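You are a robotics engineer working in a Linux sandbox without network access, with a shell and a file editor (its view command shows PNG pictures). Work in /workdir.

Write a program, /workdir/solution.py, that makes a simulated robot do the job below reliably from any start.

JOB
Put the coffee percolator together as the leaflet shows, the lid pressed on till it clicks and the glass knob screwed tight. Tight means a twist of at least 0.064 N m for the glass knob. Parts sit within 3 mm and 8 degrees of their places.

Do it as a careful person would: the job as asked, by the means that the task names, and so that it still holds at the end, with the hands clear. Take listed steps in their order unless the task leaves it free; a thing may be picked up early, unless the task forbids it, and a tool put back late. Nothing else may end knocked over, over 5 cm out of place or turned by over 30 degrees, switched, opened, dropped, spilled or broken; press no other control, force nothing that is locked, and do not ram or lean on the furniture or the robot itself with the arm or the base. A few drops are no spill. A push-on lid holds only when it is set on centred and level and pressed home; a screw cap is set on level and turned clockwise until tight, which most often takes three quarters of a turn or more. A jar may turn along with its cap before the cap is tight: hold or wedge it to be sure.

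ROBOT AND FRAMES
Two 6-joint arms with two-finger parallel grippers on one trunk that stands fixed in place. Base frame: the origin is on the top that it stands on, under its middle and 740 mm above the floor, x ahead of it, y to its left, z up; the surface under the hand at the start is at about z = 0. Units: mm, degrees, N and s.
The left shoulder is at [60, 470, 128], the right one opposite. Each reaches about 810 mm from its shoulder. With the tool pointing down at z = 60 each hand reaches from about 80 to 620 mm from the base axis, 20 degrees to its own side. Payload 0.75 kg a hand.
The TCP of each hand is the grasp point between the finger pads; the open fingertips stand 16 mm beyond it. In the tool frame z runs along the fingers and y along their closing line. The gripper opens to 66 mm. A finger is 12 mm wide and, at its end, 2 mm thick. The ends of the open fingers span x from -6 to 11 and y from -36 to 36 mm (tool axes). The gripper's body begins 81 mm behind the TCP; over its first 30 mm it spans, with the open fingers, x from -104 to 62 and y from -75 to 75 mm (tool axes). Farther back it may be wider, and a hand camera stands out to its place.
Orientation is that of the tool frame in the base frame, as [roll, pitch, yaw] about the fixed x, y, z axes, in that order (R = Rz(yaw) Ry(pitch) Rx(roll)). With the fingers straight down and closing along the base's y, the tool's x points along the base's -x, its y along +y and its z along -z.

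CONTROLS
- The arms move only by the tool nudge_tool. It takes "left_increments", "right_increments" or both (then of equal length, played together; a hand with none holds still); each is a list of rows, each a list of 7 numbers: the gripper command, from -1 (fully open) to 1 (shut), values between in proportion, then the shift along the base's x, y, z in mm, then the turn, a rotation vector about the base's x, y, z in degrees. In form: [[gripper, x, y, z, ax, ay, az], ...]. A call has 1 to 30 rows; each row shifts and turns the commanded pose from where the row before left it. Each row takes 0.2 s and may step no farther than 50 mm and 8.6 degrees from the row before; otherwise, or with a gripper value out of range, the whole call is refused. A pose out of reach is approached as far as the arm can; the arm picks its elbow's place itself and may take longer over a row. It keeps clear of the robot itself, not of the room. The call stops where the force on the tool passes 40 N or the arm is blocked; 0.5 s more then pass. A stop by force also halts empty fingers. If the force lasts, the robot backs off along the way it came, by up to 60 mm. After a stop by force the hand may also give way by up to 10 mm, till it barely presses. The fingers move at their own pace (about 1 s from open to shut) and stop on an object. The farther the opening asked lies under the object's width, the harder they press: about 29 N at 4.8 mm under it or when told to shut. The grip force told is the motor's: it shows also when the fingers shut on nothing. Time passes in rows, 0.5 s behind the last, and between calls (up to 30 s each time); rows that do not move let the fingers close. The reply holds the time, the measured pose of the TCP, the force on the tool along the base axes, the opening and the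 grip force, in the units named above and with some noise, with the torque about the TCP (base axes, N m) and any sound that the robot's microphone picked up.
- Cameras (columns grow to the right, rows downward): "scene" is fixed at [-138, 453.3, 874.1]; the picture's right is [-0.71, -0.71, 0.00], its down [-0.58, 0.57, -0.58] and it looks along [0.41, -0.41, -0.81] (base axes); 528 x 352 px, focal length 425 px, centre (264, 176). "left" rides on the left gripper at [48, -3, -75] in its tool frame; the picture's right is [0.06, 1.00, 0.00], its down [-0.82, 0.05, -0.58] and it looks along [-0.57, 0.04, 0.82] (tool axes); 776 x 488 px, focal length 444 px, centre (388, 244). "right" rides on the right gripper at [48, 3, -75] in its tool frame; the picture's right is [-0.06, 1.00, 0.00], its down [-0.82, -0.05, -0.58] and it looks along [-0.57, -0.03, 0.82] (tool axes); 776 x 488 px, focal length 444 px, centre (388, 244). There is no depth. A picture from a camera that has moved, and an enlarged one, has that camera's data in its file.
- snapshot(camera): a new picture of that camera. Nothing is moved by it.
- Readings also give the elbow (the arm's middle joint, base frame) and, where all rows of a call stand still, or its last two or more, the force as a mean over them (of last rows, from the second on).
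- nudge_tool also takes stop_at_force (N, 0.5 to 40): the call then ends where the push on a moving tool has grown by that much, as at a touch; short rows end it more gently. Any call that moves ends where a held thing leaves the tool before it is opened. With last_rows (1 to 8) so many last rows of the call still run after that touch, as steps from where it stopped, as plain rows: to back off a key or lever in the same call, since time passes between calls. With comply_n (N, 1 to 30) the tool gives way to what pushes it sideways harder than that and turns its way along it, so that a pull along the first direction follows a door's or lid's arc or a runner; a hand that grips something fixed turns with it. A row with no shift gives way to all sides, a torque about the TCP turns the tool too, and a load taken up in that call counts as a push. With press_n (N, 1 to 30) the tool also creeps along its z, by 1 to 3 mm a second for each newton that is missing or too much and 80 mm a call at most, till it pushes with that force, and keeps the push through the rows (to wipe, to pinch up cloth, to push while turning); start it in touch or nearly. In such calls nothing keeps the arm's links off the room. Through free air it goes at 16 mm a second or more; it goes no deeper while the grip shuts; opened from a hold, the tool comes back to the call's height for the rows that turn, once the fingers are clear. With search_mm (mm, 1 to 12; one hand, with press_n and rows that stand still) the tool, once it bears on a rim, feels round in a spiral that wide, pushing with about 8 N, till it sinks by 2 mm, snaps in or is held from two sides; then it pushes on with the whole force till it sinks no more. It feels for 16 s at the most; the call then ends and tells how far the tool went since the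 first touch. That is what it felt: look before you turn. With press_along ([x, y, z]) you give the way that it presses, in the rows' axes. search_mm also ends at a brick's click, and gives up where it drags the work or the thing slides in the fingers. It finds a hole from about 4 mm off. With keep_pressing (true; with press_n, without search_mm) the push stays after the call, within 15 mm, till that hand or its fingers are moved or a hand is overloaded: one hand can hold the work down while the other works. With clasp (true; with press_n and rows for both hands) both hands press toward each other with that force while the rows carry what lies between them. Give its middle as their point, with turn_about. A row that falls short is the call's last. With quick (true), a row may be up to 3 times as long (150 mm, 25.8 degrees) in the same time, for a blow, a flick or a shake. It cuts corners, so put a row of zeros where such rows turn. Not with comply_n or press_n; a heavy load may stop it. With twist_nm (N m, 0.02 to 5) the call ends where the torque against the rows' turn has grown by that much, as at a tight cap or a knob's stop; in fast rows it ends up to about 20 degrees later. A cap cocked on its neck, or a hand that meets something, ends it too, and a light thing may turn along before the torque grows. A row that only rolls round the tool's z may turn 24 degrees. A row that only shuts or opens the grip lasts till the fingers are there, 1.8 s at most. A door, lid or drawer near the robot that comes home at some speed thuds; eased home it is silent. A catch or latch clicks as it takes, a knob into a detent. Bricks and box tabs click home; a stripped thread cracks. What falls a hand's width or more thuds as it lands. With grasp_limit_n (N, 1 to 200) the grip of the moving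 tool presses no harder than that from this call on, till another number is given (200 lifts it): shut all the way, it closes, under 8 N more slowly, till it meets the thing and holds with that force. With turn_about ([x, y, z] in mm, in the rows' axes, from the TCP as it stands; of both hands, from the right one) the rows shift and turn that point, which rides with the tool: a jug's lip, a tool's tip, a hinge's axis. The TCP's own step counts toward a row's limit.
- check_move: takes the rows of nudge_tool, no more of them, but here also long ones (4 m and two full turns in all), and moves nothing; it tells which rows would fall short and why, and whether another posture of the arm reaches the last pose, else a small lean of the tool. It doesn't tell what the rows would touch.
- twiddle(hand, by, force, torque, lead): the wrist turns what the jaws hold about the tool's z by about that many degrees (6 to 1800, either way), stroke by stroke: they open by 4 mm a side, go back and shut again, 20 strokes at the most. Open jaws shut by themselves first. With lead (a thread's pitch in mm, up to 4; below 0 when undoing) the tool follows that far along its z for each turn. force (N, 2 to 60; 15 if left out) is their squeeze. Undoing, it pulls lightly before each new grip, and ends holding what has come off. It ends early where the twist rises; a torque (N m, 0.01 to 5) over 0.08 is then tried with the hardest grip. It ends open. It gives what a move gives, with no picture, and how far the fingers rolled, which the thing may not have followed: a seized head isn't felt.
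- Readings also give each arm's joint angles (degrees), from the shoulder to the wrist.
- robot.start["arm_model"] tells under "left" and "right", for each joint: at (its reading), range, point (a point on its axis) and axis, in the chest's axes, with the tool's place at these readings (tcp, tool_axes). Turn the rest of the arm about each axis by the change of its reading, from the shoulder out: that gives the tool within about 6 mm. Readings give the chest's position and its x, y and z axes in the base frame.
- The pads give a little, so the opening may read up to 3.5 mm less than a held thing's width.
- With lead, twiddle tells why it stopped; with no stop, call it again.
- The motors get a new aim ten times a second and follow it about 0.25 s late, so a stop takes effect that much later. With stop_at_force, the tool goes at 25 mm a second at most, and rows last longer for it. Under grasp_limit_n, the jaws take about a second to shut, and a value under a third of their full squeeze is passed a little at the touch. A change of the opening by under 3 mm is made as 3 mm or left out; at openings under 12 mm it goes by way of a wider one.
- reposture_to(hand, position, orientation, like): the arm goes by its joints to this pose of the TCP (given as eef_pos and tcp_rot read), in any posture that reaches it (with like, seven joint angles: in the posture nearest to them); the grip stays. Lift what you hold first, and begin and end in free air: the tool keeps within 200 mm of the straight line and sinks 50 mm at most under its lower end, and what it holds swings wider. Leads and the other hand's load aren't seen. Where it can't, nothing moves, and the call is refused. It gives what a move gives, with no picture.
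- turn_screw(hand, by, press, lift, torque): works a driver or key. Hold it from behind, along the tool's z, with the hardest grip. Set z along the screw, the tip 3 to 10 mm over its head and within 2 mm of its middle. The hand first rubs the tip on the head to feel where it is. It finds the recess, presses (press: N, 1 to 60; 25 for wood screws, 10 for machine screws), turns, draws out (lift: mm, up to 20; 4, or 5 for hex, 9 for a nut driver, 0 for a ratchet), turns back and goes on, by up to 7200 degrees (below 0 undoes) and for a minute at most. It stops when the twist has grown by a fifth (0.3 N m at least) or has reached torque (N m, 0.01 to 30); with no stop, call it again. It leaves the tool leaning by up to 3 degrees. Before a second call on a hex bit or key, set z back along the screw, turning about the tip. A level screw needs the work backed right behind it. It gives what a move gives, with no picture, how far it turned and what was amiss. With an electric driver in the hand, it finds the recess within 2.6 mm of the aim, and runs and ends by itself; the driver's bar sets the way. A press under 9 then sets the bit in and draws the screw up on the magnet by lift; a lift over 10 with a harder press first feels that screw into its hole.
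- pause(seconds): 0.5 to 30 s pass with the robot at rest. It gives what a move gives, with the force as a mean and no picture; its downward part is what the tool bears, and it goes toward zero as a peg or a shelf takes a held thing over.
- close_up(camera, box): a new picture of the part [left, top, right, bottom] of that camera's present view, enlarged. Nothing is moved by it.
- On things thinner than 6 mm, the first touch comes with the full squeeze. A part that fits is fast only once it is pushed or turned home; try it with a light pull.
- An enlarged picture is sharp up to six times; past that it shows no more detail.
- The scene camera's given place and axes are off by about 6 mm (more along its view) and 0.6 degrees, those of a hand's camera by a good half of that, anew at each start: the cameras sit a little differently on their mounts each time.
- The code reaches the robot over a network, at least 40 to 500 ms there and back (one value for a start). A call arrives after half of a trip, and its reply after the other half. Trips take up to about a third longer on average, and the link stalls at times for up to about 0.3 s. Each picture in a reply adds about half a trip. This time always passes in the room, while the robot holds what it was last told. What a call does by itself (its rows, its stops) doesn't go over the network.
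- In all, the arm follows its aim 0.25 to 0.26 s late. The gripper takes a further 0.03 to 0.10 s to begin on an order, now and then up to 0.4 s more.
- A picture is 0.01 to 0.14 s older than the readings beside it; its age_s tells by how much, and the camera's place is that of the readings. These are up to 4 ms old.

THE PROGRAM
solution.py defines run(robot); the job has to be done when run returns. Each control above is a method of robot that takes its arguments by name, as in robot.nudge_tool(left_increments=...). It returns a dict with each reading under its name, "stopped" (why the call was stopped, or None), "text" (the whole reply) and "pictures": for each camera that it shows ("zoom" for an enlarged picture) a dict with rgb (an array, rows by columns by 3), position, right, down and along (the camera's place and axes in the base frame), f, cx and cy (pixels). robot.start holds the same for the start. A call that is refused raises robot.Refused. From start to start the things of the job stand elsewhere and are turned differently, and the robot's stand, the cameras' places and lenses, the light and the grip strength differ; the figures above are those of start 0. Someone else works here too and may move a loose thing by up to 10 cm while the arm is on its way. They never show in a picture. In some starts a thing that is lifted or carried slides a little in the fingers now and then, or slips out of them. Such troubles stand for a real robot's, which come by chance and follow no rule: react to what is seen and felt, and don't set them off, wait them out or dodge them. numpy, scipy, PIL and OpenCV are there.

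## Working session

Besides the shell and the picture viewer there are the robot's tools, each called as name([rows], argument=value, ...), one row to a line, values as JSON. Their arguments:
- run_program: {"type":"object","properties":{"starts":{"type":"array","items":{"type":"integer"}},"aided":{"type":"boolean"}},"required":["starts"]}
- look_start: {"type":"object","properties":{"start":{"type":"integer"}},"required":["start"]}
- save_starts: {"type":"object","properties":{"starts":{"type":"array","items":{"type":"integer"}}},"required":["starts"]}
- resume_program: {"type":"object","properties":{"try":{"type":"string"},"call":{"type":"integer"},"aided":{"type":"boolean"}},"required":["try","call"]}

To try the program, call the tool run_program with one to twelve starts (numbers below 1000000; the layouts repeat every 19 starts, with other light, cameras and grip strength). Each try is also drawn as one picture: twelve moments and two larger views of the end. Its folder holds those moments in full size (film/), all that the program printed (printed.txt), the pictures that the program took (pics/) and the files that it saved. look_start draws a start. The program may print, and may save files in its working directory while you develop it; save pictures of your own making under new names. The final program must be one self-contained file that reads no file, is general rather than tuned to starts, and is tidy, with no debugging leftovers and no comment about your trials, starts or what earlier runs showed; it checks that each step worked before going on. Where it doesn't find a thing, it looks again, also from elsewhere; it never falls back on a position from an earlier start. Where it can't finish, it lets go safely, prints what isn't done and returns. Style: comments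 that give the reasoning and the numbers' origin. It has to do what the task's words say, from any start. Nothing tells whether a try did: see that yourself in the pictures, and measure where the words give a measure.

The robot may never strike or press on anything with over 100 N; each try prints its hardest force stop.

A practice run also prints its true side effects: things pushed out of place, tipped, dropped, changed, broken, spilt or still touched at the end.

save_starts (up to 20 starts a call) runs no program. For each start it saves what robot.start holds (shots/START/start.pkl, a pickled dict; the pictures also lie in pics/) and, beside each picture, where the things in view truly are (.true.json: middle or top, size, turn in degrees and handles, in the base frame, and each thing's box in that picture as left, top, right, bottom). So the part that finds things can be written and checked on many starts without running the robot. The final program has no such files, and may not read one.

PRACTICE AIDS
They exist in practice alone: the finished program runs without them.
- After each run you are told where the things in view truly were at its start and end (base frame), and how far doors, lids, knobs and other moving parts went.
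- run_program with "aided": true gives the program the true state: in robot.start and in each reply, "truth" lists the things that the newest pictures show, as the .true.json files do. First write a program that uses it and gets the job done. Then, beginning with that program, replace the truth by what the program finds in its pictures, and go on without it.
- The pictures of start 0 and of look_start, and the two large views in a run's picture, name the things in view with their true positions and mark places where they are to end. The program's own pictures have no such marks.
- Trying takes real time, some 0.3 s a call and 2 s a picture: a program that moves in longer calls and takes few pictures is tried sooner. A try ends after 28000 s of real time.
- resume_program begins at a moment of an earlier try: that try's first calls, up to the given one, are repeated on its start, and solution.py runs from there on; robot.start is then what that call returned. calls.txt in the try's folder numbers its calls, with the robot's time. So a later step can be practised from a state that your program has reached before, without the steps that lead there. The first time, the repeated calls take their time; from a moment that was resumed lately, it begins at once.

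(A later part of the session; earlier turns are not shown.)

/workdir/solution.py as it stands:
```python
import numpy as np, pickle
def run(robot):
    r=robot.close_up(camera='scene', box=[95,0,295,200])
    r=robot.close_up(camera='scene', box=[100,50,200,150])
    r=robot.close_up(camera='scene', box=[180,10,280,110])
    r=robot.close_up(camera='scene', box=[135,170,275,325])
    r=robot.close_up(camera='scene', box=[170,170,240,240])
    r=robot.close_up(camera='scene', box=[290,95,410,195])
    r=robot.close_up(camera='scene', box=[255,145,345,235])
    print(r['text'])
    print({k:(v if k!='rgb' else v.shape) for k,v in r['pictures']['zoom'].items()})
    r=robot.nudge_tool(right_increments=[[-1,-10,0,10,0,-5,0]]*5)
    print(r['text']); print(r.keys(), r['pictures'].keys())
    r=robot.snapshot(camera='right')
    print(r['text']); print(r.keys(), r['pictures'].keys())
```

```bash
cd /workdir; ls -R runs/002_start0; cat runs/002_start0/calls.txt; python3 -c "
import cv2,glob,numpy as np
f=sorted(glob.glob('runs/002_start0/pics/*zoom*.png'))
ims=[cv2.imread(x) for x in f]
M=np.vstack([np.hstack(ims[1:4]),np.hstack(ims[4:7])])
cv2.imwrite('w/a.png',M)"
```

```text
runs/002_start0:
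calls.txt
film
film.png
pics
printed.txt
solution.py

runs/002_start0/film:
00_0s.png
01_0s.png
02_0s.png
03_0s.png
04_0s.png
05_0s.png
06_3s.png
07_3s.png
08_3s.png
09_3s.png
10_3s.png
11_3s.png

runs/002_start0/pics:
000_left.json
000_left.png
000_right.json
000_right.png
000_scene.json
000_scene.png
001_zoom.json
001_zoom.png
002_zoom.json
002_zoom.png
003_zoom.json
003_zoom.png
004_zoom.json
004_zoom.png
005_zoom.json
005_zoom.png
006_zoom.json
006_zoom.png
007_zoom.json
007_zoom.png
009_right.json
009_right.png
1 0.1 s close_up
2 0.4 s close_up
3 0.7 s close_up
4 0.8 s close_up
5 1.1 s close_up
6 1.3 s close_up
7 1.5 s close_up
8 3.2 s nudge_tool
9 3.3 s snapshot
```

View /workdir/w/a.png

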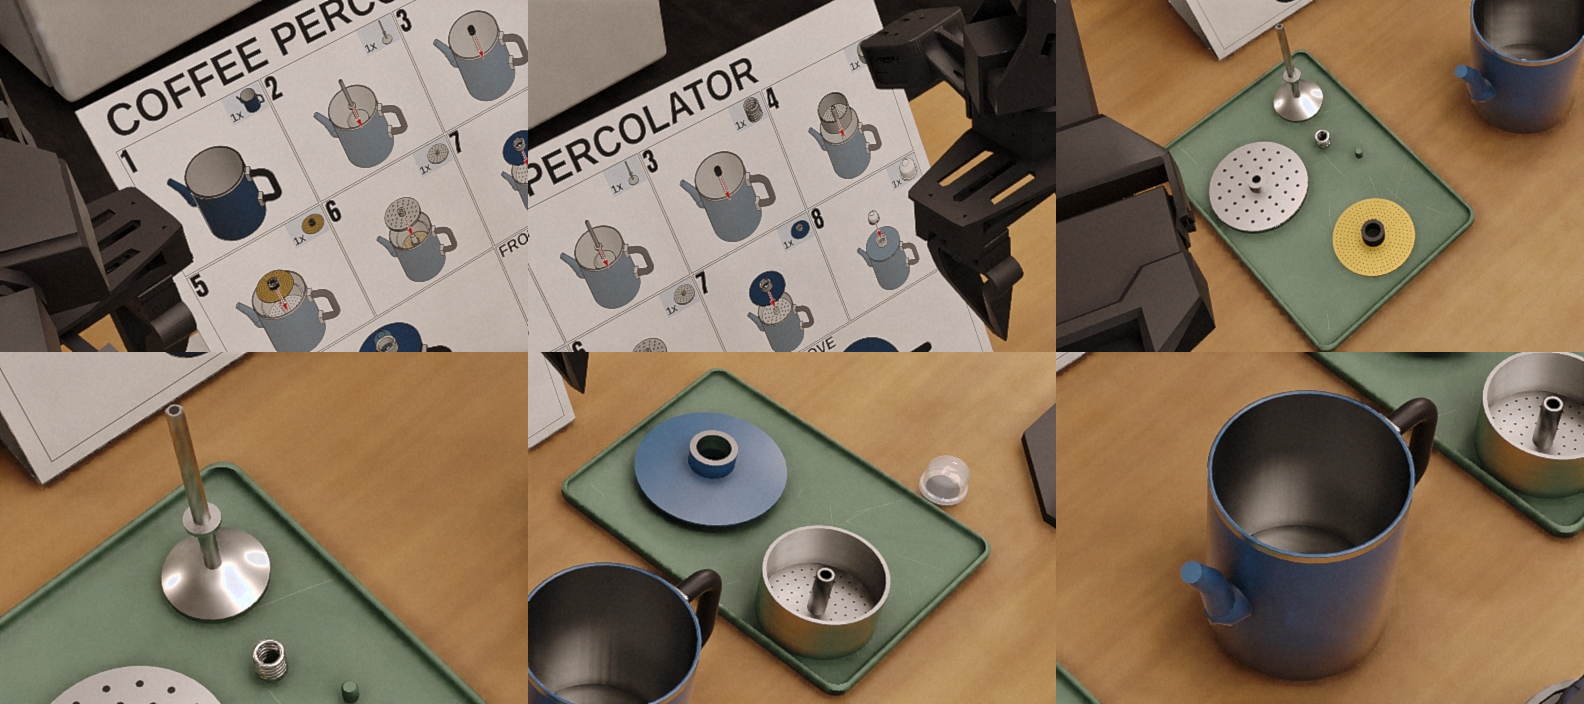

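View /workdir/runs/002_start0/film.png

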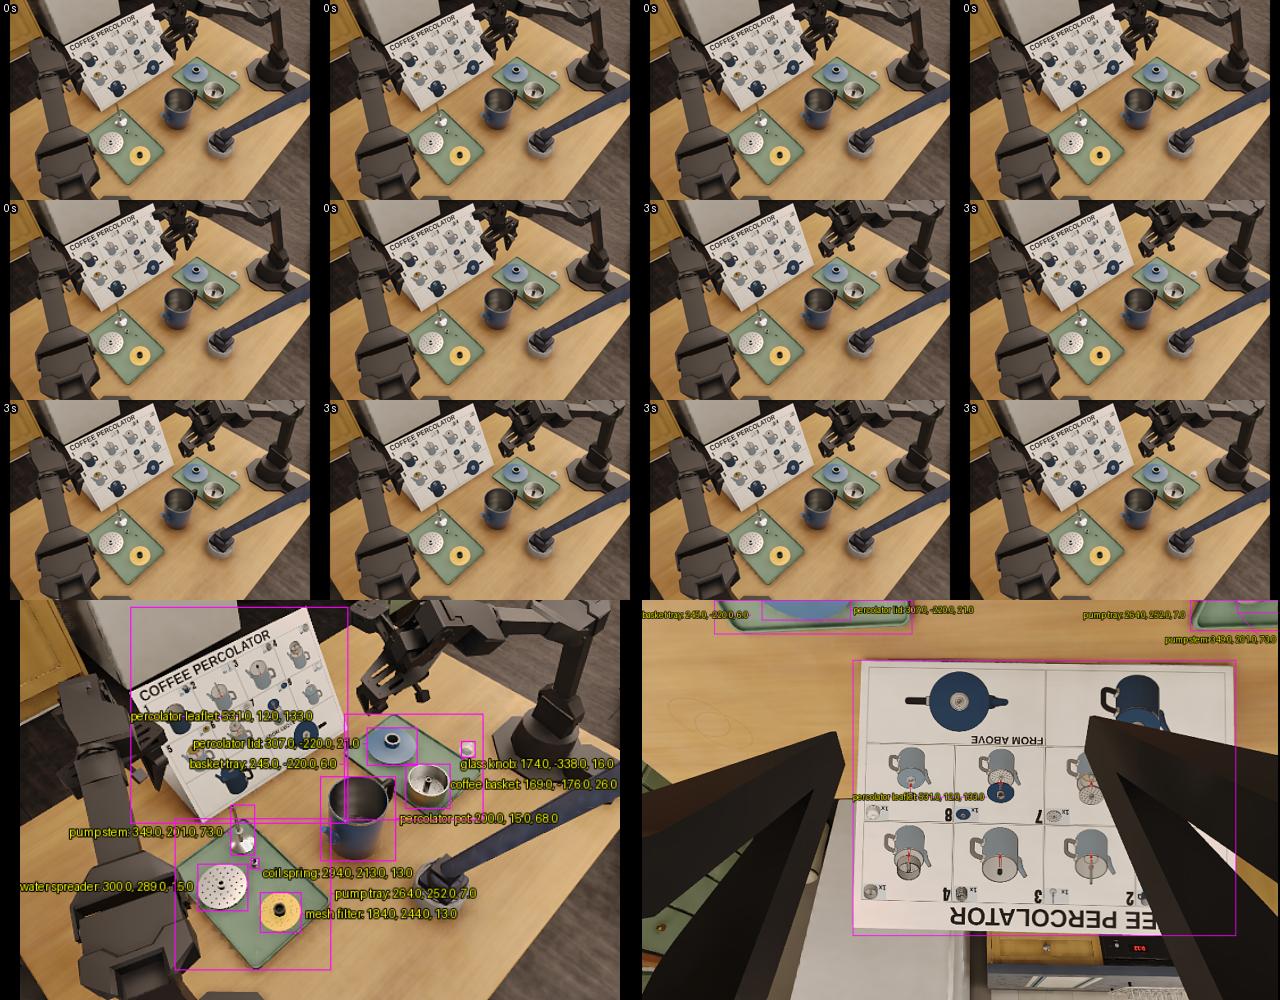

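```bash
cd /workdir; cat > w/base.py <<'E'
import numpy as np, pickle, cv2
from scipy.spatial.transform import Rotation as Rot
np.set_printoptions(precision=2,suppress=True,linewidth=160)
def rv(v): return Rot.from_rotvec(np.radians(v)).as_matrix()
def vr(R): return np.degrees(Rot.from_matrix(R).as_rotvec())
def unit(v): v=np.asarray(v,float); return v/np.linalg.norm(v)
def toolR(az,tilt):
    "camera looks toward azimuth az; tool leans by tilt toward az"
    return rv([0,0,az])@rv([0,-tilt,0])@np.diag([-1.,1,-1])
class Arm:
    def __init__(s,robot,side):
        s.robot=robot; s.side=side; s.grip=-1; s.read(robot.start)
        s.cp=s.p.copy(); s.cR=s.R.copy()
    def read(s,r):
        s.r=r; k=s.side+'_'
        s.p=np.array(r[k+'eef_pos']); s.R=Rot.from_euler('xyz',r[k+'tcp_rot'],degrees=True).as_matrix()
        s.F=np.array(r[k+'wrist_force']); s.T=np.array(r[k+'torque']); s.w=r[k+'gripper_width']; s.q=np.array(r[k+'joint angles'])
    def rows(s,rows,**kw):
        for i in range(0,len(rows),30):
            r=s.robot.nudge_tool(**{s.side+'_increments':[[float(x) for x in row] for row in rows[i:i+30]]},**kw); s.read(r)
            if r['stopped']: print('STOP',r['stopped']); break
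        return r
    def step(s,d,a=(0,0,0),mm=25,deg=6,still=0,**kw):
        d=np.array(d,float); a=np.array(a,float)
        n=int(max(1,np.ceil(np.linalg.norm(d)/mm),np.ceil(np.linalg.norm(a)/deg)))
        s.cp=s.cp+d; s.cR=rv(a)@s.cR
        return s.rows([[s.grip,*(d/n),*(a/n)]]*n+[[s.grip,0,0,0,0,0,0]]*still,**kw)
    def go(s,p,R,it=1,**kw):
        for i in range(it):
            s.step(np.array(p)-s.p,vr(R@s.R.T),**kw)
    def snap(s):
        r=s.robot.snapshot(camera=s.side); return r['pictures'][s.side]
    def zoom(s,box):
        return s.robot.close_up(camera=s.side,box=[float(b) for b in box])['pictures']['zoom']
def proj(pic,P):
    d=np.asarray(P,float)-pic['position']; z=d@pic['along']
    return np.stack([pic['cx']+pic['f']*(d@pic['right'])/z,pic['cy']+pic['f']*(d@pic['down'])/z],-1)
E
cat w/base.py > solution.py; cat >> solution.py <<'E'
def run(robot):
    L=Arm(robot,'left'); Rr=Arm(robot,'right')
    out=[]
    def view(A,name,P,az,tilt,dist,half):
        R=toolR(az,tilt); cam=R@np.array([48,0,-75.]); al=R@unit([-0.45,0,0.82]) if 0 else R@unit([-.62,0,.78])
        al=R@unit([-0.42,0,0.9])
        p=np.array(P)-al*dist-cam
        if A.p[2]<200: A.step([0,0,200-A.p[2]])
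        A.go([p[0],p[1],max(p[2],200)],R); A.go(p,R,2)
        pic=A.snap(); c=proj(pic,P); h=half*444/dist
        z=A.zoom([max(0,c[0]-h*1.59),max(0,c[1]-h),min(776,c[0]+h*1.59),min(488,c[1]+h)])
        print(name,p,A.p,A.q); out.append((name,pic,z,A.r))
    view(L,'stem',[349,201,73],-45,35,260,90)
    view(L,'stem2',[349,201,120],-45,0,160,30)
    view(L,'spring',[294,213,13],0,0,150,25)
    view(L,'spring2',[294,213,13],-80,40,200,30)
    view(L,'spreader',[300,289,13],-40,0,170,60)
    view(L,'spreader2',[300,289,13],-40,40,200,60)
    view(L,'filter',[184,244,13],-60,0,170,50)
    view(L,'filter2',[184,244,13],-60,40,200,50)
    L.step([0,0,150]); L.go([300,300,260],toolR(-30,0))
    view(Rr,'pot',[200,15,90],90,-10,260,100)
    view(Rr,'pot2',[200,15,30],-20,-15,290,70)
    view(Rr,'lid',[307,-220,20],45,0,180,70)
    view(Rr,'lid2',[307,-220,20],45,45,220,70)
    view(Rr,'basket',[169,-176,26],70,0,180,60)
    view(Rr,'basket2',[169,-176,26],70,35,220,60)
    view(Rr,'knob',[174,-338,16],45,0,150,35)
    view(Rr,'knob2',[174,-338,16],-20,35,170,35)
    pickle.dump(out,open('survey.pkl','wb'))
E
```

```text
(no output)
```

run_program(starts=[0], aided=true)

```text
start 0: the program ran to its end; ended at 109 s after 94 calls; force stops 0; side effects: none; picture: runs/003_start0/film.png
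truly, at the start (base frame, mm): percolator pot middle [200.0, 15.0, 68.0], turned -92.0 degrees; pump stem middle [349.0, 201.0, 73.0], turned -91.0 degrees; coil spring middle [294.0, 213.0, 13.0], turned 109.0 degrees; coffee basket middle [169.0, -176.0, 26.0], turned -34.0 degrees; mesh filter middle [184.0, 244.0, 13.0], turned -84.0 degrees; water spreader middle [300.0, 289.0, 15.0], turned -91.0 degrees; percolator lid middle [307.0, -220.0, 21.0], turned -90.0 degrees; glass knob middle [174.0, -338.0, 16.0], turned -144.0 degrees; pump tray middle [264.0, 252.0, 7.0], turned -91.0 degrees; basket tray middle [245.0, -220.0, 6.0], turned -90.0 degrees; percolator leaflet middle [531.0, 12.0, 133.0], turned -94.0 degrees
truly, at the end (base frame, mm): percolator pot middle [200.0, 15.0, 68.0], turned -92.0 degrees; pump stem middle [349.0, 201.0, 73.0], turned -91.0 degrees; coil spring middle [294.0, 213.0, 13.0], turned 109.0 degrees; coffee basket middle [169.0, -176.0, 26.0], turned -34.0 degrees; mesh filter middle [184.0, 244.0, 13.0], turned -84.0 degrees; water spreader middle [300.0, 289.0, 15.0], turned -91.0 degrees; percolator lid middle [307.0, -220.0, 21.0], turned -90.0 degrees; glass knob middle [174.0, -338.0, 16.0], turned -144.0 degrees; basket tray middle [245.0, -220.0, 6.0], turned -90.0 degrees; pump tray middle [264.0, 252.0, 7.0], turned -91.0 degrees; percolator leaflet middle [531.0, 12.0, 133.0], turned -94.0 degrees
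stem [247.98 302.02 169.03] [248.1 302.3 168.1] [ 39.  -42.    0.  143.3   4.9  43.9  -9. ]
stem2 [335.1  214.9  189.99] [335.1 215.3 189. ] [42.8  3.5  0.  93.3  0.  83.5 -2.2]
spring [278.57 213.    73.93] [276.5 212.7  74. ] [ 49.8   3.1   0.  117.    0.2  59.5  49.6]
spring2 [277.28 307.84  70.87] [277.4 308.4  69.7] [  10.1  -14.1    0.   148.8   57.5   45.8 -111.6]
spreader [281.7  304.36  92.05] [279.3 303.3  89. ] [ 37.2  -9.    0.  127.8   0.   61.   -2.7]
spreader2 [226.22 350.91  70.87] [226.  351.9  70. ] [ 28.  -48.1   0.  168.   20.5  22.1 -28.2]
filter [172.05 264.69  92.05] [171.5 264.   92.1] [ 61.5 -17.    0.  134.9   0.1  62.1   1.4]
STOP stopped in row 3 (left hand): the arm was blocked (upper arm on something outside); the commanded pose is now the measured one
STOP stopped in row 5 (left hand): the arm was blocked (upper arm on something outside); the commanded pose is now the measured one
filter2 [135.85 327.4   70.87] [145.  331.3 124.3] [ 67.8 -68.    0.  160.2  -9.5  52.1  14.6]
pot [200.   -18.12 258.93] [200.7 -19.3 255. ] [ 74.   39.5   0.   24.8  -3.8 125.8 -18. ]
pot2 [177.93  23.03 230.71] [191.2 -15.8 254.2] [ 73.7  39.6   0.   24.8   0.6 125.7   2.7]
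lid [ 287.12 -239.88  108.11] [ 287.3 -239.4  106.5] [ 45.2  -2.    0.  116.3   0.3  65.4   0.5]
lid2 [ 222.3  -304.7    76.09] [ 221.9 -304.7   76.4] [ 46.5 -41.4   0.  167.2  -6.2   9.1   7.4]
basket [ 159.38 -202.42  114.11] [ 158.2 -201.3  114. ] [ 69.9  -9.3   0.  122.9   0.   66.2  -0.6]
basket2 [ 131.99 -277.69  102.04] [ 131.6 -277.5  101. ] [ 68.9 -50.    0.  159.9   1.1  35.   -1.7]
knob [ 163.09 -348.91   76.93] [ 164.1 -349.    75.7] [ 49.7 -31.6   0.  149.3  -0.3  62.3   5.5]
knob2 [ 113.   -315.8    67.05] [ 112.2 -315.3   66.1] [106.1 -14.9   0.  147.6 -29.4  71.9 141.2]
```

```bash
cd /workdir; python3 -c "
import pickle,cv2,numpy as np
o=pickle.load(open('runs/003_start0/survey.pkl','rb'))
for n,sel in enumerate([[0,1,2,3,4,5],[6,8,9,10,11,12],[13,14,15]]):
    ims=[o[i][2]['rgb'][::-1,::-1] for i in sel]
    if len(ims)%2: ims.append(o[15][1]['rgb'][::-1,::-1])
    M=np.vstack([np.hstack(ims[i:i+2]) for i in range(0,len(ims),2)])
    cv2.imwrite(f'w/s{n}.png',M[...,::-1])
"
```

```text
(no output)
```

View /workdir/w/s0.png

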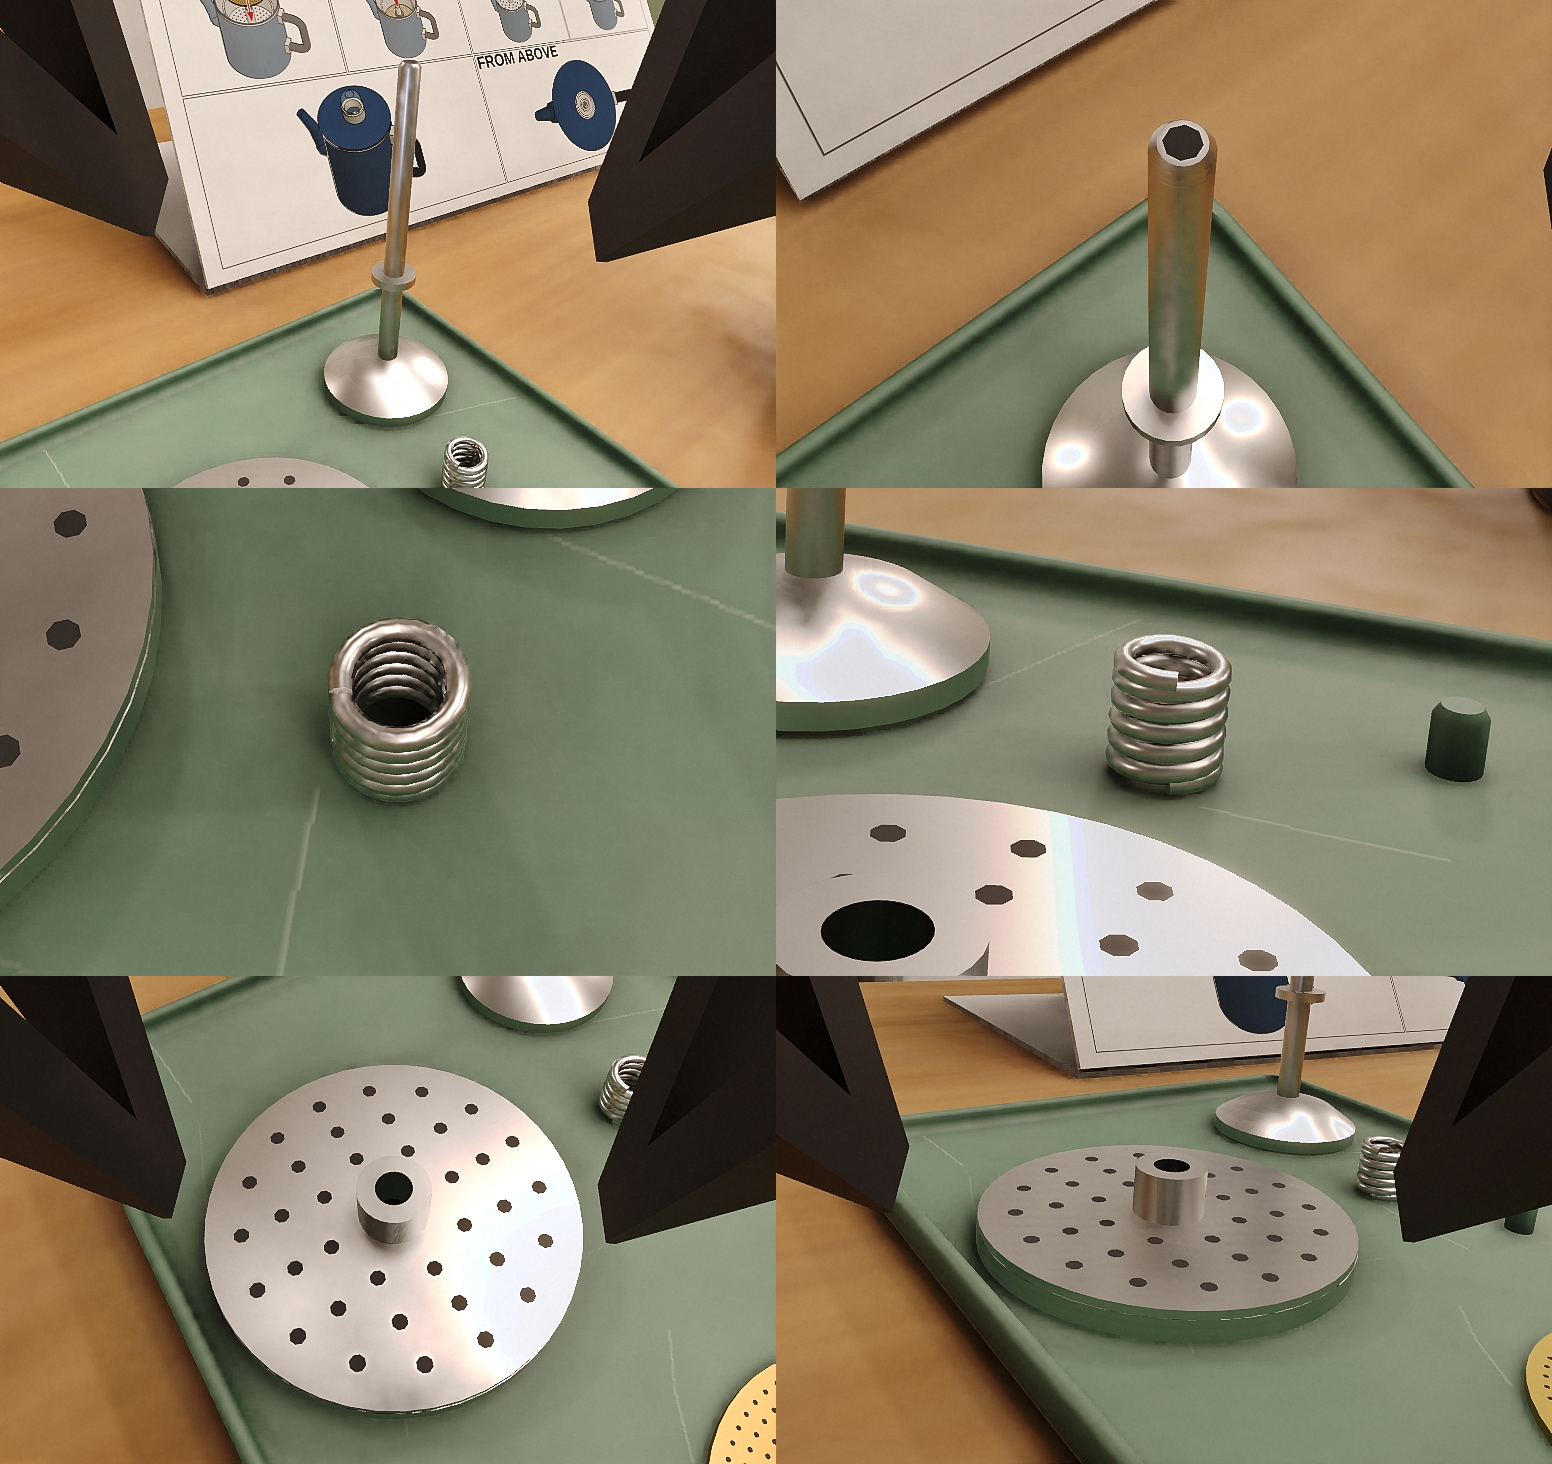

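View /workdir/w/s1.png

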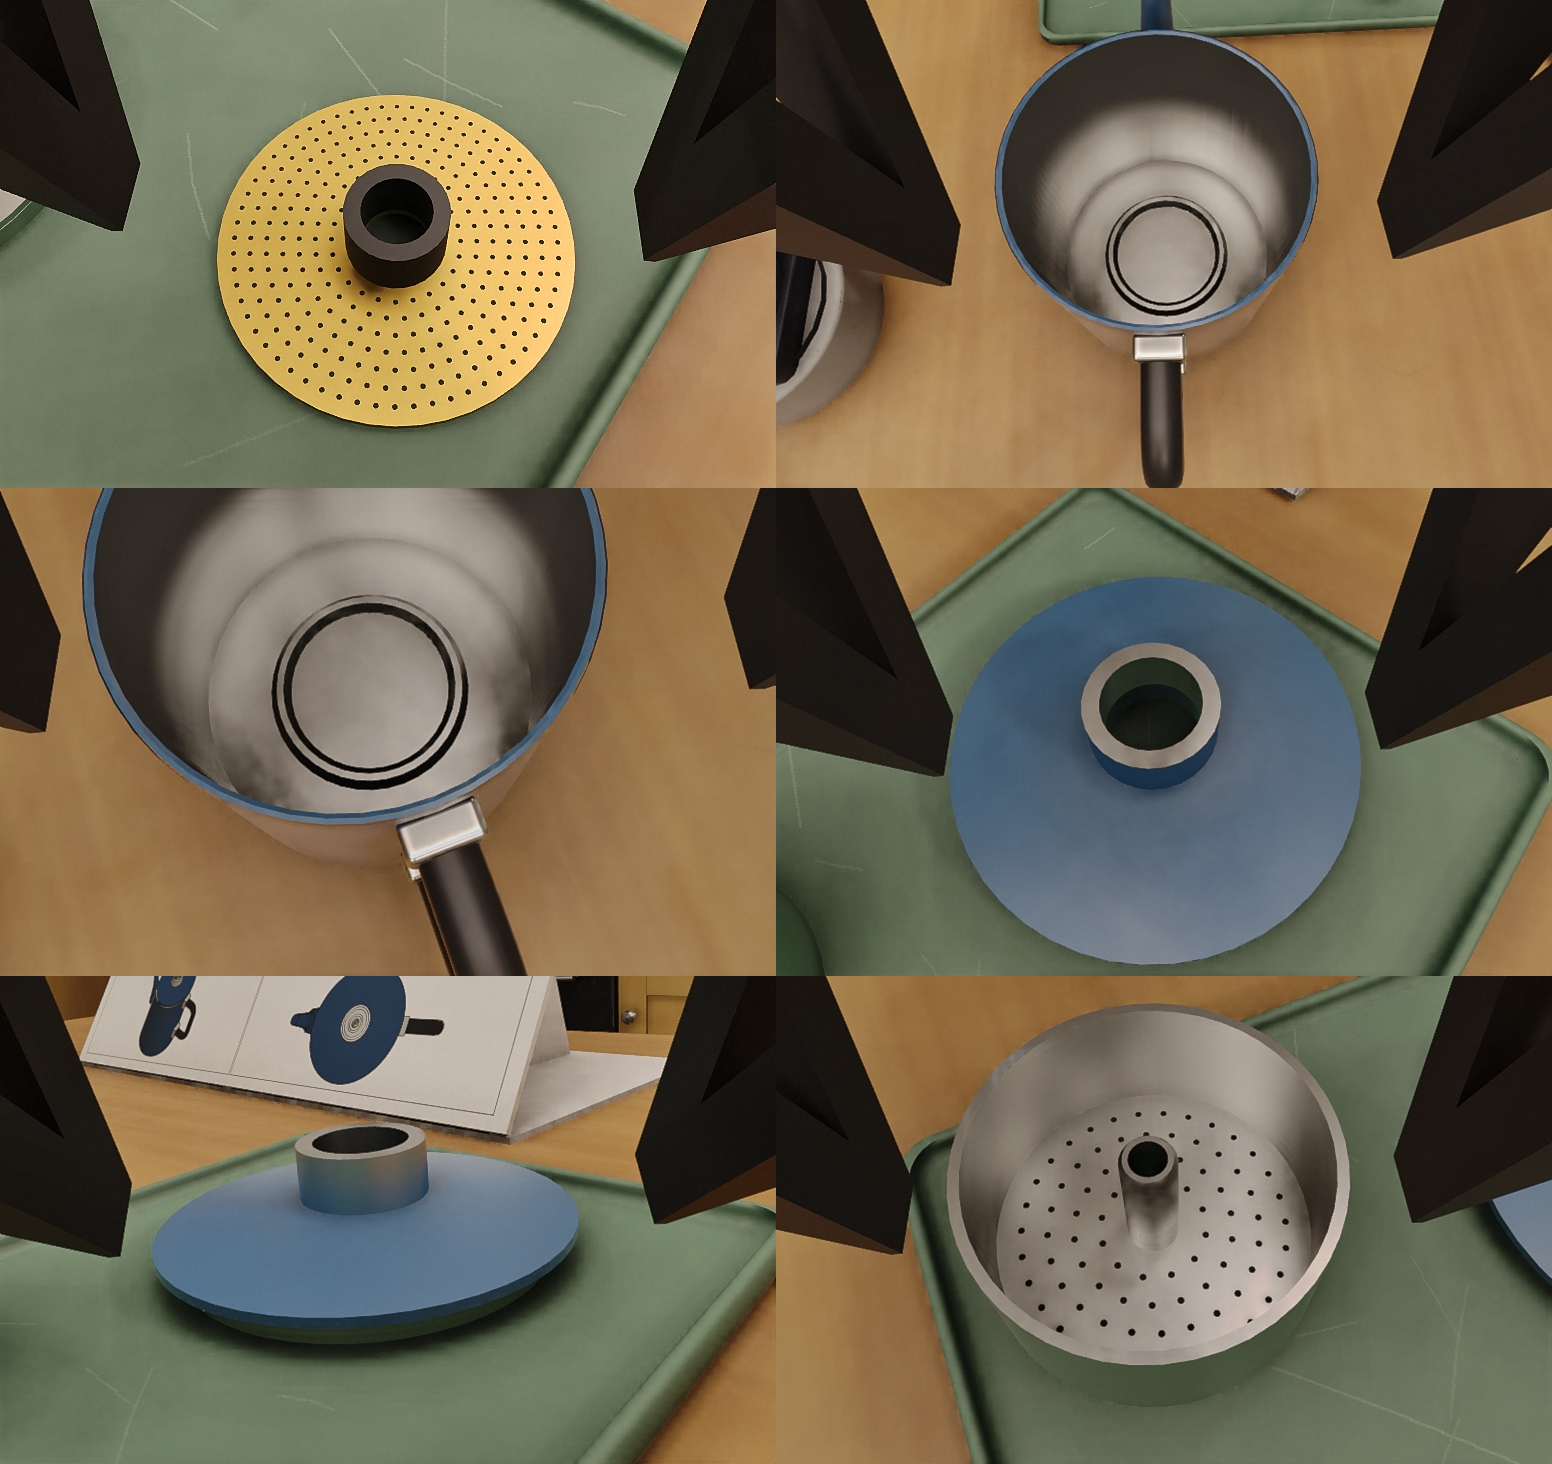

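View /workdir/w/s2.png

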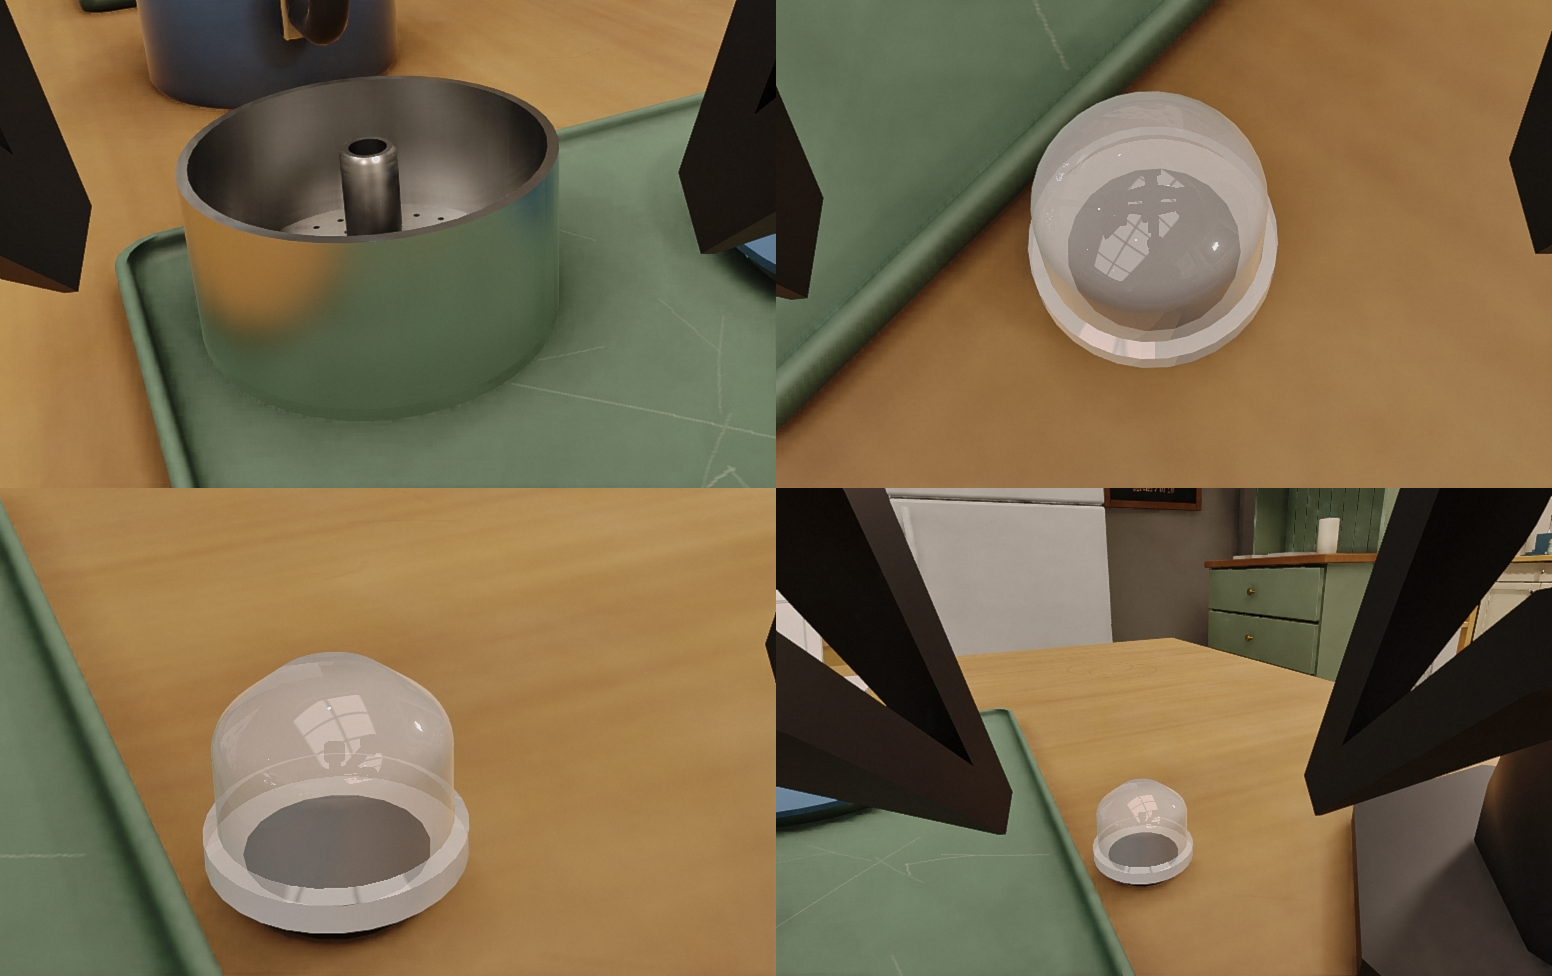

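```bash
cd /workdir; cat w/base.py > solution.py; cat >> solution.py <<'E'
def run(robot):
    L=Arm(robot,'left'); A=Arm(robot,'right')
    L.go([300,300,260],toolR(-30,0))
    A.go([200,-10,200],toolR(73,10),1)
    out=[]
    def log(tag,pic=False):
        out.append((tag,A.cp.copy(),A.cR.copy(),A.p.copy(),A.R.copy(),A.q.copy(),A.F.copy(),A.r['clock'],A.snap() if pic else None))
    log('0',True)
    for ax in range(3):
        e=np.eye(3)[ax]
        for sg,n in((1,10),(-1,20),(1,10)):
            for i in range(n):
                A.step(e*sg); log('xyz'[ax],i%2==1)
    # dither: decaying shakes about the command
    for k in range(6):
        d=np.random.default_rng(k).normal(size=3)*5
        A.step(d); log('pre')
        rows=[];last=np.zeros(3)
        for i,a in enumerate([8,7,6,5,4,3,2.2,1.5,1,0.5,0]):
            o=a*(-1)**i*np.array([1,1,1.])/1.2
            rows.append([-1,*(o-last),0,0,0]); last=o
        A.rows(rows); log('dith',True)
    pickle.dump(out,open('exp.pkl','wb'))
E
```

```text
(no output)
```

run_program(starts=[0], aided=true)

```text
start 0: the program ran to its end; ended at 145 s after 201 calls; force stops 0; side effects: none; picture: runs/004_start0/film.png
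truly, at the start (base frame, mm): percolator pot middle [200.0, 15.0, 68.0], turned -92.0 degrees; pump stem middle [349.0, 201.0, 73.0], turned -91.0 degrees; coil spring middle [294.0, 213.0, 13.0], turned 109.0 degrees; coffee basket middle [169.0, -176.0, 26.0], turned -34.0 degrees; mesh filter middle [184.0, 244.0, 13.0], turned -84.0 degrees; water spreader middle [300.0, 289.0, 15.0], turned -91.0 degrees; percolator lid middle [307.0, -220.0, 21.0], turned -90.0 degrees; glass knob middle [174.0, -338.0, 16.0], turned -144.0 degrees; pump tray middle [264.0, 252.0, 7.0], turned -91.0 degrees; basket tray middle [245.0, -220.0, 6.0], turned -90.0 degrees; percolator leaflet middle [531.0, 12.0, 133.0], turned -94.0 degrees
truly, at the end (base frame, mm): percolator pot middle [200.0, 15.0, 68.0], turned -92.0 degrees; pump stem middle [349.0, 201.0, 73.0], turned -91.0 degrees; coil spring middle [294.0, 213.0, 13.0], turned 109.0 degrees; coffee basket middle [169.0, -176.0, 26.0], turned -34.0 degrees; mesh filter middle [184.0, 244.0, 13.0], turned -84.0 degrees; water spreader middle [300.0, 289.0, 15.0], turned -91.0 degrees; percolator lid middle [307.0, -220.0, 21.0], turned -90.0 degrees; glass knob middle [174.0, -338.0, 16.0], turned -144.0 degrees; pump tray middle [264.0, 252.0, 7.0], turned -91.0 degrees; basket tray middle [245.0, -220.0, 6.0], turned -90.0 degrees; percolator leaflet middle [531.0, 12.0, 133.0], turned -94.0 degrees
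```

```bash
cd /workdir; cat > w/e1.py <<'E'
import sys; sys.path.insert(0,'w')
from base import *
import matplotlib; matplotlib.use('Agg'); import matplotlib.pyplot as plt
o=pickle.load(open('runs/004_start0/exp.pkl','rb'))
cp=np.array([x[1] for x in o]); p=np.array([x[3] for x in o]); q=np.array([x[5] for x in o]); F=np.array([x[6] for x in o])
e=np.array([vr(x[4]@x[2].T) for x in o])
fig,ax=plt.subplots(4,1,figsize=(14,11))
for i in range(3):
    ax[0].plot(cp[:,i]-cp[0,i],'--',c='rgb'[i]); ax[0].plot(p[:,i]-cp[0,i],'.-',c='rgb'[i]); ax[1].plot(e[:,i],c='rgb'[i]); ax[3].plot(F[:,i],c='rgb'[i])
ax[2].plot(q-q[0]); ax[2].legend(list('1234567'))
plt.tight_layout(); plt.savefig('w/a.png',dpi=90)
print(q[0])
for x in o[-12:]: print(x[0],x[3]-x[1],vr(x[4]@x[2].T),x[6])
cv2.imwrite('w/b.png',o[0][8]['rgb'][...,::-1])
E
python3 w/e1.py
```

```text
Traceback (most recent call last):
  File "/workdir/w/e1.py", line 3, in <module>
    import matplotlib; matplotlib.use('Agg'); import matplotlib.pyplot as plt
    ^^^^^^^^^^^^^^^^^
ModuleNotFoundError: No module named 'matplotlib'
```

```bash
cd /workdir; pip list 2>/dev/null | head -40; cat > w/plot.py <<'E'
import numpy as np, cv2
COL=[(0,0,220),(0,160,0),(220,0,0),(0,160,200),(200,0,200),(160,160,0),(0,0,0),(128,128,128)]
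def panel(Y,W=1400,H=250,title='',X=None,dots=False):
    Y=np.asarray(Y,float).reshape(len(Y),-1); im=np.full((H,W,3),255,np.uint8)
    X=np.arange(len(Y)) if X is None else np.asarray(X)
    lo,hi=np.nanmin(Y),np.nanmax(Y); hi+=1e-9
    st=10**np.floor(np.log10((hi-lo)/2)); st*= 1 if (hi-lo)/st<8 else 2 if (hi-lo)/st<16 else 5
    fy=lambda y:H-8-(y-lo)/(hi-lo)*(H-16); fx=lambda x:50+(x-X.min())/(np.ptp(X)+1e-9)*(W-60)
    for g in np.arange(np.ceil(lo/st)*st,hi,st):
        cv2.line(im,(45,int(fy(g))),(W,int(fy(g))),(225,225,225)); cv2.putText(im,'%.3g'%round(g,6),(2,int(fy(g))+4),0,.4,(0,0,0))
    for k in range(Y.shape[1]):
        ok=np.isfinite(Y[:,k]); P=np.c_[fx(X[ok]),fy(Y[ok,k])].astype(np.int32)
        if dots:
            for p in P: cv2.circle(im,tuple(int(v) for v in p),2,COL[k%8],-1)
        else: cv2.polylines(im,[P],False,COL[k%8],1,cv2.LINE_AA)
    cv2.putText(im,title,(60,14),0,.5,(0,0,0)); return im
def grid(ims,n):
    ims=list(ims); h=max(i.shape[0] for i in ims); w=max(i.shape[1] for i in ims)
    ims=[np.pad(i,((0,h-i.shape[0]),(0,w-i.shape[1]),(0,0))) for i in ims]
    while len(ims)%n: ims.append(ims[0]*0)
    return np.vstack([np.hstack(ims[i:i+n]) for i in range(0,len(ims),n)])
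E
cat > w/e1.py <<'E'
import sys; sys.path.insert(0,'w')
from base import *
from plot import *
o=pickle.load(open('runs/004_start0/exp.pkl','rb'))
cp=np.array([x[1] for x in o]); p=np.array([x[3] for x in o]); q=np.array([x[5] for x in o]); F=np.array([x[6] for x in o])
e=np.array([vr(x[4]@x[2].T) for x in o])
cv2.imwrite('w/a.png',np.vstack([panel(np.c_[p-cp[0],cp-cp[0]],H=350,title='p xyz, cmd'),panel(e,H=170,title='rot err'),panel(q-q[0],title='q'),panel(F,H=170,title='F')]))
print(q[0])
for x in o[-12:]: print(x[0],x[3]-x[1],vr(x[4]@x[2].T),x[6])
cv2.imwrite('w/b.png',o[0][8]['rgb'][...,::-1])
E
python3 w/e1.py
```

```text
[72.4 18.2  0.  72.2  0.9 80.9 -0.2]
pre [-1.73 -3.74  0.4 ] [-0.48  1.18  0.37] [-1.3 -4.1 -1.9]
dith [-1.03 -2.24 -4.1 ] [-1.02  1.45  0.28] [ 0.1  1.3 -1.3]
pre [-1.76 -3.85  1.15] [-0.35  1.24  0.38] [-2.5 -4.5 -1.9]
dith [-1.26 -2.15 -4.45] [-0.93  1.42  0.38] [-0.4 -1.  -1.6]
pre [-2.3   0.47 -4.89] [-0.93  1.42  0.28] [2.8 6.2 0.9]
dith [-0.5  -2.43 -3.79] [-0.93  1.42  0.28] [ 0.6 -0.2 -1.1]
pre [-1.81  0.44 -4.68] [-0.93  1.42  0.18] [1.3 5.3 1.8]
dith [-0.31 -2.66 -4.28] [-0.93  1.42  0.28] [ 0.9  1.3 -0.8]
pre [ 2.05 -3.38 -8.9 ] [-1.47  1.69  0.19] [ 1.5  0.1 -1.5]
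dith [ 1.45 -2.58 -4.7 ] [-0.99  1.54  0.19] [1.6 2.7 0.8]
pre [ 2.56 -0.76 -3.96] [-0.8   1.48  0.2 ] [2.  4.7 1. ]
dith [ 0.06 -3.66 -3.96] [-0.99  1.54  0.19] [-0.2  0.3 -0.8]
```

View /workdir/w/a.png

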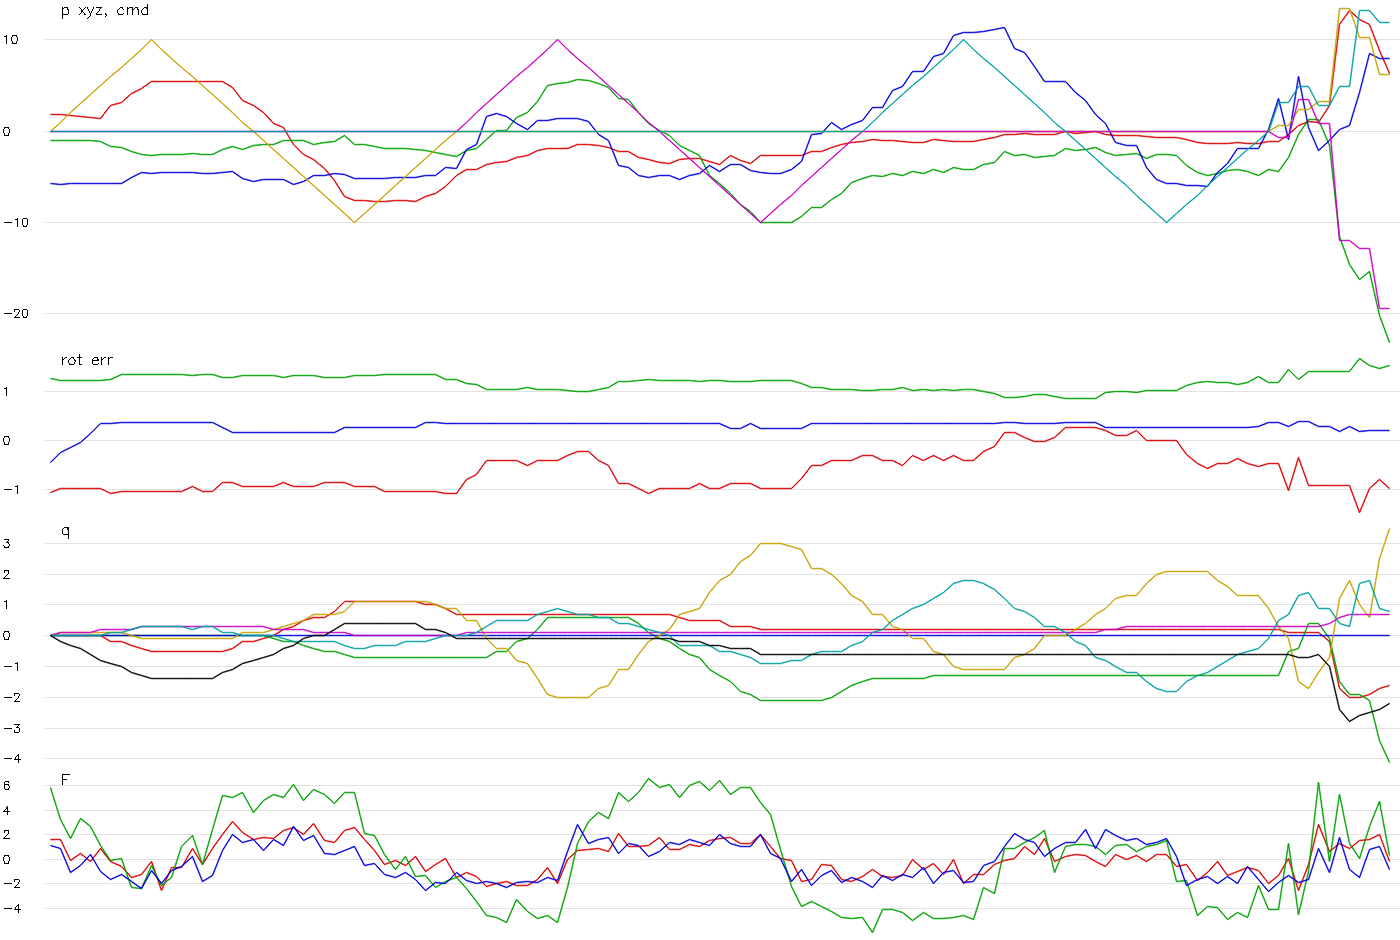

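View /workdir/w/b.png

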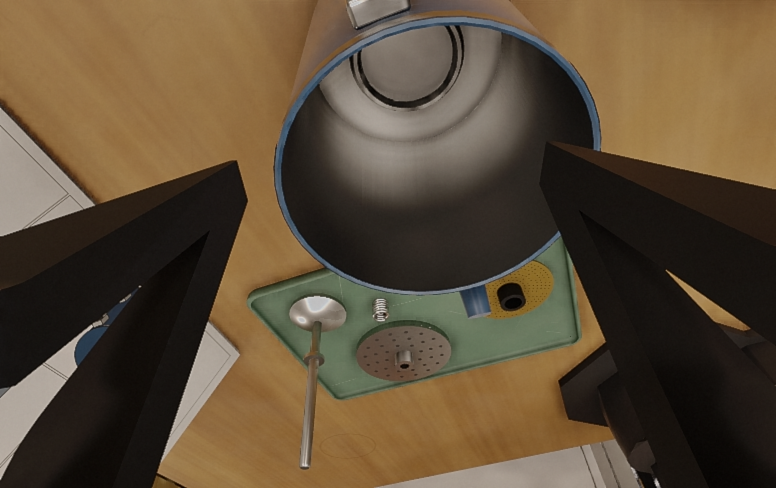

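```bash
cd /workdir; cat > w/kin.py <<'E'
from base import *
class Kin:
    def __init__(s,start,side):
        m=start['arm_model'][side]; k=[0,1,3,4,5,6]
        s.at=np.array(m['at'])[k]; s.pt=np.array(m['point'])[k]+[0,0,128.]; s.ax=np.array([unit(a) for a in np.array(m['axis'])[k]])
        s.tcp=np.array(m['tcp'])+[0,0,128.]; s.R0=Rot.from_matrix(np.array(m['tool_axes']).T).as_matrix()
    def fk(s,q):
        R=np.eye(3); t=np.zeros(3); A=[];P=[]
        for i in range(6):
            A.append(R@s.ax[i]); P.append(R@s.pt[i]+t)
            Q=rv(s.ax[i]*(q[i]-s.at[i])); t=t+R@(s.pt[i]-Q@s.pt[i]); R=R@Q
        p=R@s.tcp+t; A=np.array(A)
        return p,R@s.R0,np.vstack([np.radians(np.cross(A,p-np.array(P))).T,A.T])
    def ik(s,p,R,q):
        q=np.array(q,float)
        for i in range(30):
            p1,R1,J=s.fk(q); e=np.r_[p-p1,vr(R@R1.T)]
            q+=np.clip(np.linalg.solve(J.T@J+1e-4*np.eye(6),J.T@e),-20,20)
            if abs(e).max()<1e-3: break
        return q
E
cat > w/e2.py <<'E'
import sys; sys.path.insert(0,'w')
from kin import *
from plot import *
st=pickle.load(open('shots/0/start.pkl','rb'))
k6=[0,1,3,4,5,6]
for nm,pic,z,r in pickle.load(open('runs/003_start0/survey.pkl','rb'))[::2]:
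    for side in ['left','right']:
        K=Kin(st,side); p,R,J=K.fk(np.array(r[side+'_joint angles'])[k6])
        print(side[0],p-r[side+'_eef_pos'],vr(R@Rot.from_euler('xyz',r[side+'_tcp_rot'],degrees=True).as_matrix().T),end=' ')
    print()
o=pickle.load(open('runs/004_start0/exp.pkl','rb'))
K=Kin(st,'right')
qc=np.array([K.ik(x[1],x[2],x[5][k6]) for x in o]); qm=np.array([K.ik(x[3],x[4],x[5][k6]) for x in o]); qr=np.array([x[5][k6] for x in o])
cv2.imwrite('w/a.png',np.vstack([panel(np.c_[qm[:,j]-qc[:,j],qr[:,j]-qc[:,j],(qc[:,j]-qc[0,j])*.2],H=170,title='j%d'%j) for j in range(6)]))
E
python3 w/e2.py
```

```text
l [0.17 0.04 0.55] [-0.13 -0.    0.03] r [-0.39  0.07 -0.32] [-0.01  0.02  0.09] 
l [ 0.37 -0.26  0.26] [-0.02 -0.07  0.05] r [-0.39  0.07 -0.32] [-0.01  0.02  0.09] 
l [0.2  0.11 0.47] [-0.03 -0.04  0.05] r [-0.39  0.07 -0.32] [-0.01  0.02  0.09] 
l [ 0.11 -0.18  0.19] [-0.04 -0.03 -0.  ] r [-0.39  0.07 -0.32] [-0.01  0.02  0.09] 
l [-0.07 -0.08  0.28] [-0.07  0.01  0.03] r [-0.31  0.14  0.31] [ 0.03  0.02 -0.01] 
l [-0.17 -0.08  0.28] [-0.07  0.01  0.03] r [ 0.06 -0.28  0.25] [-0.06  0.03 -0.07] 
l [-0.17 -0.08  0.18] [-0.07  0.01  0.03] r [ 0.08 -0.1  -0.12] [-0.06  0.02 -0.04] 
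l [-0.17 -0.08  0.18] [-0.07  0.01  0.03] r [-0.39 -0.15 -0.12] [-0.07  0.12 -0.  ] 
```

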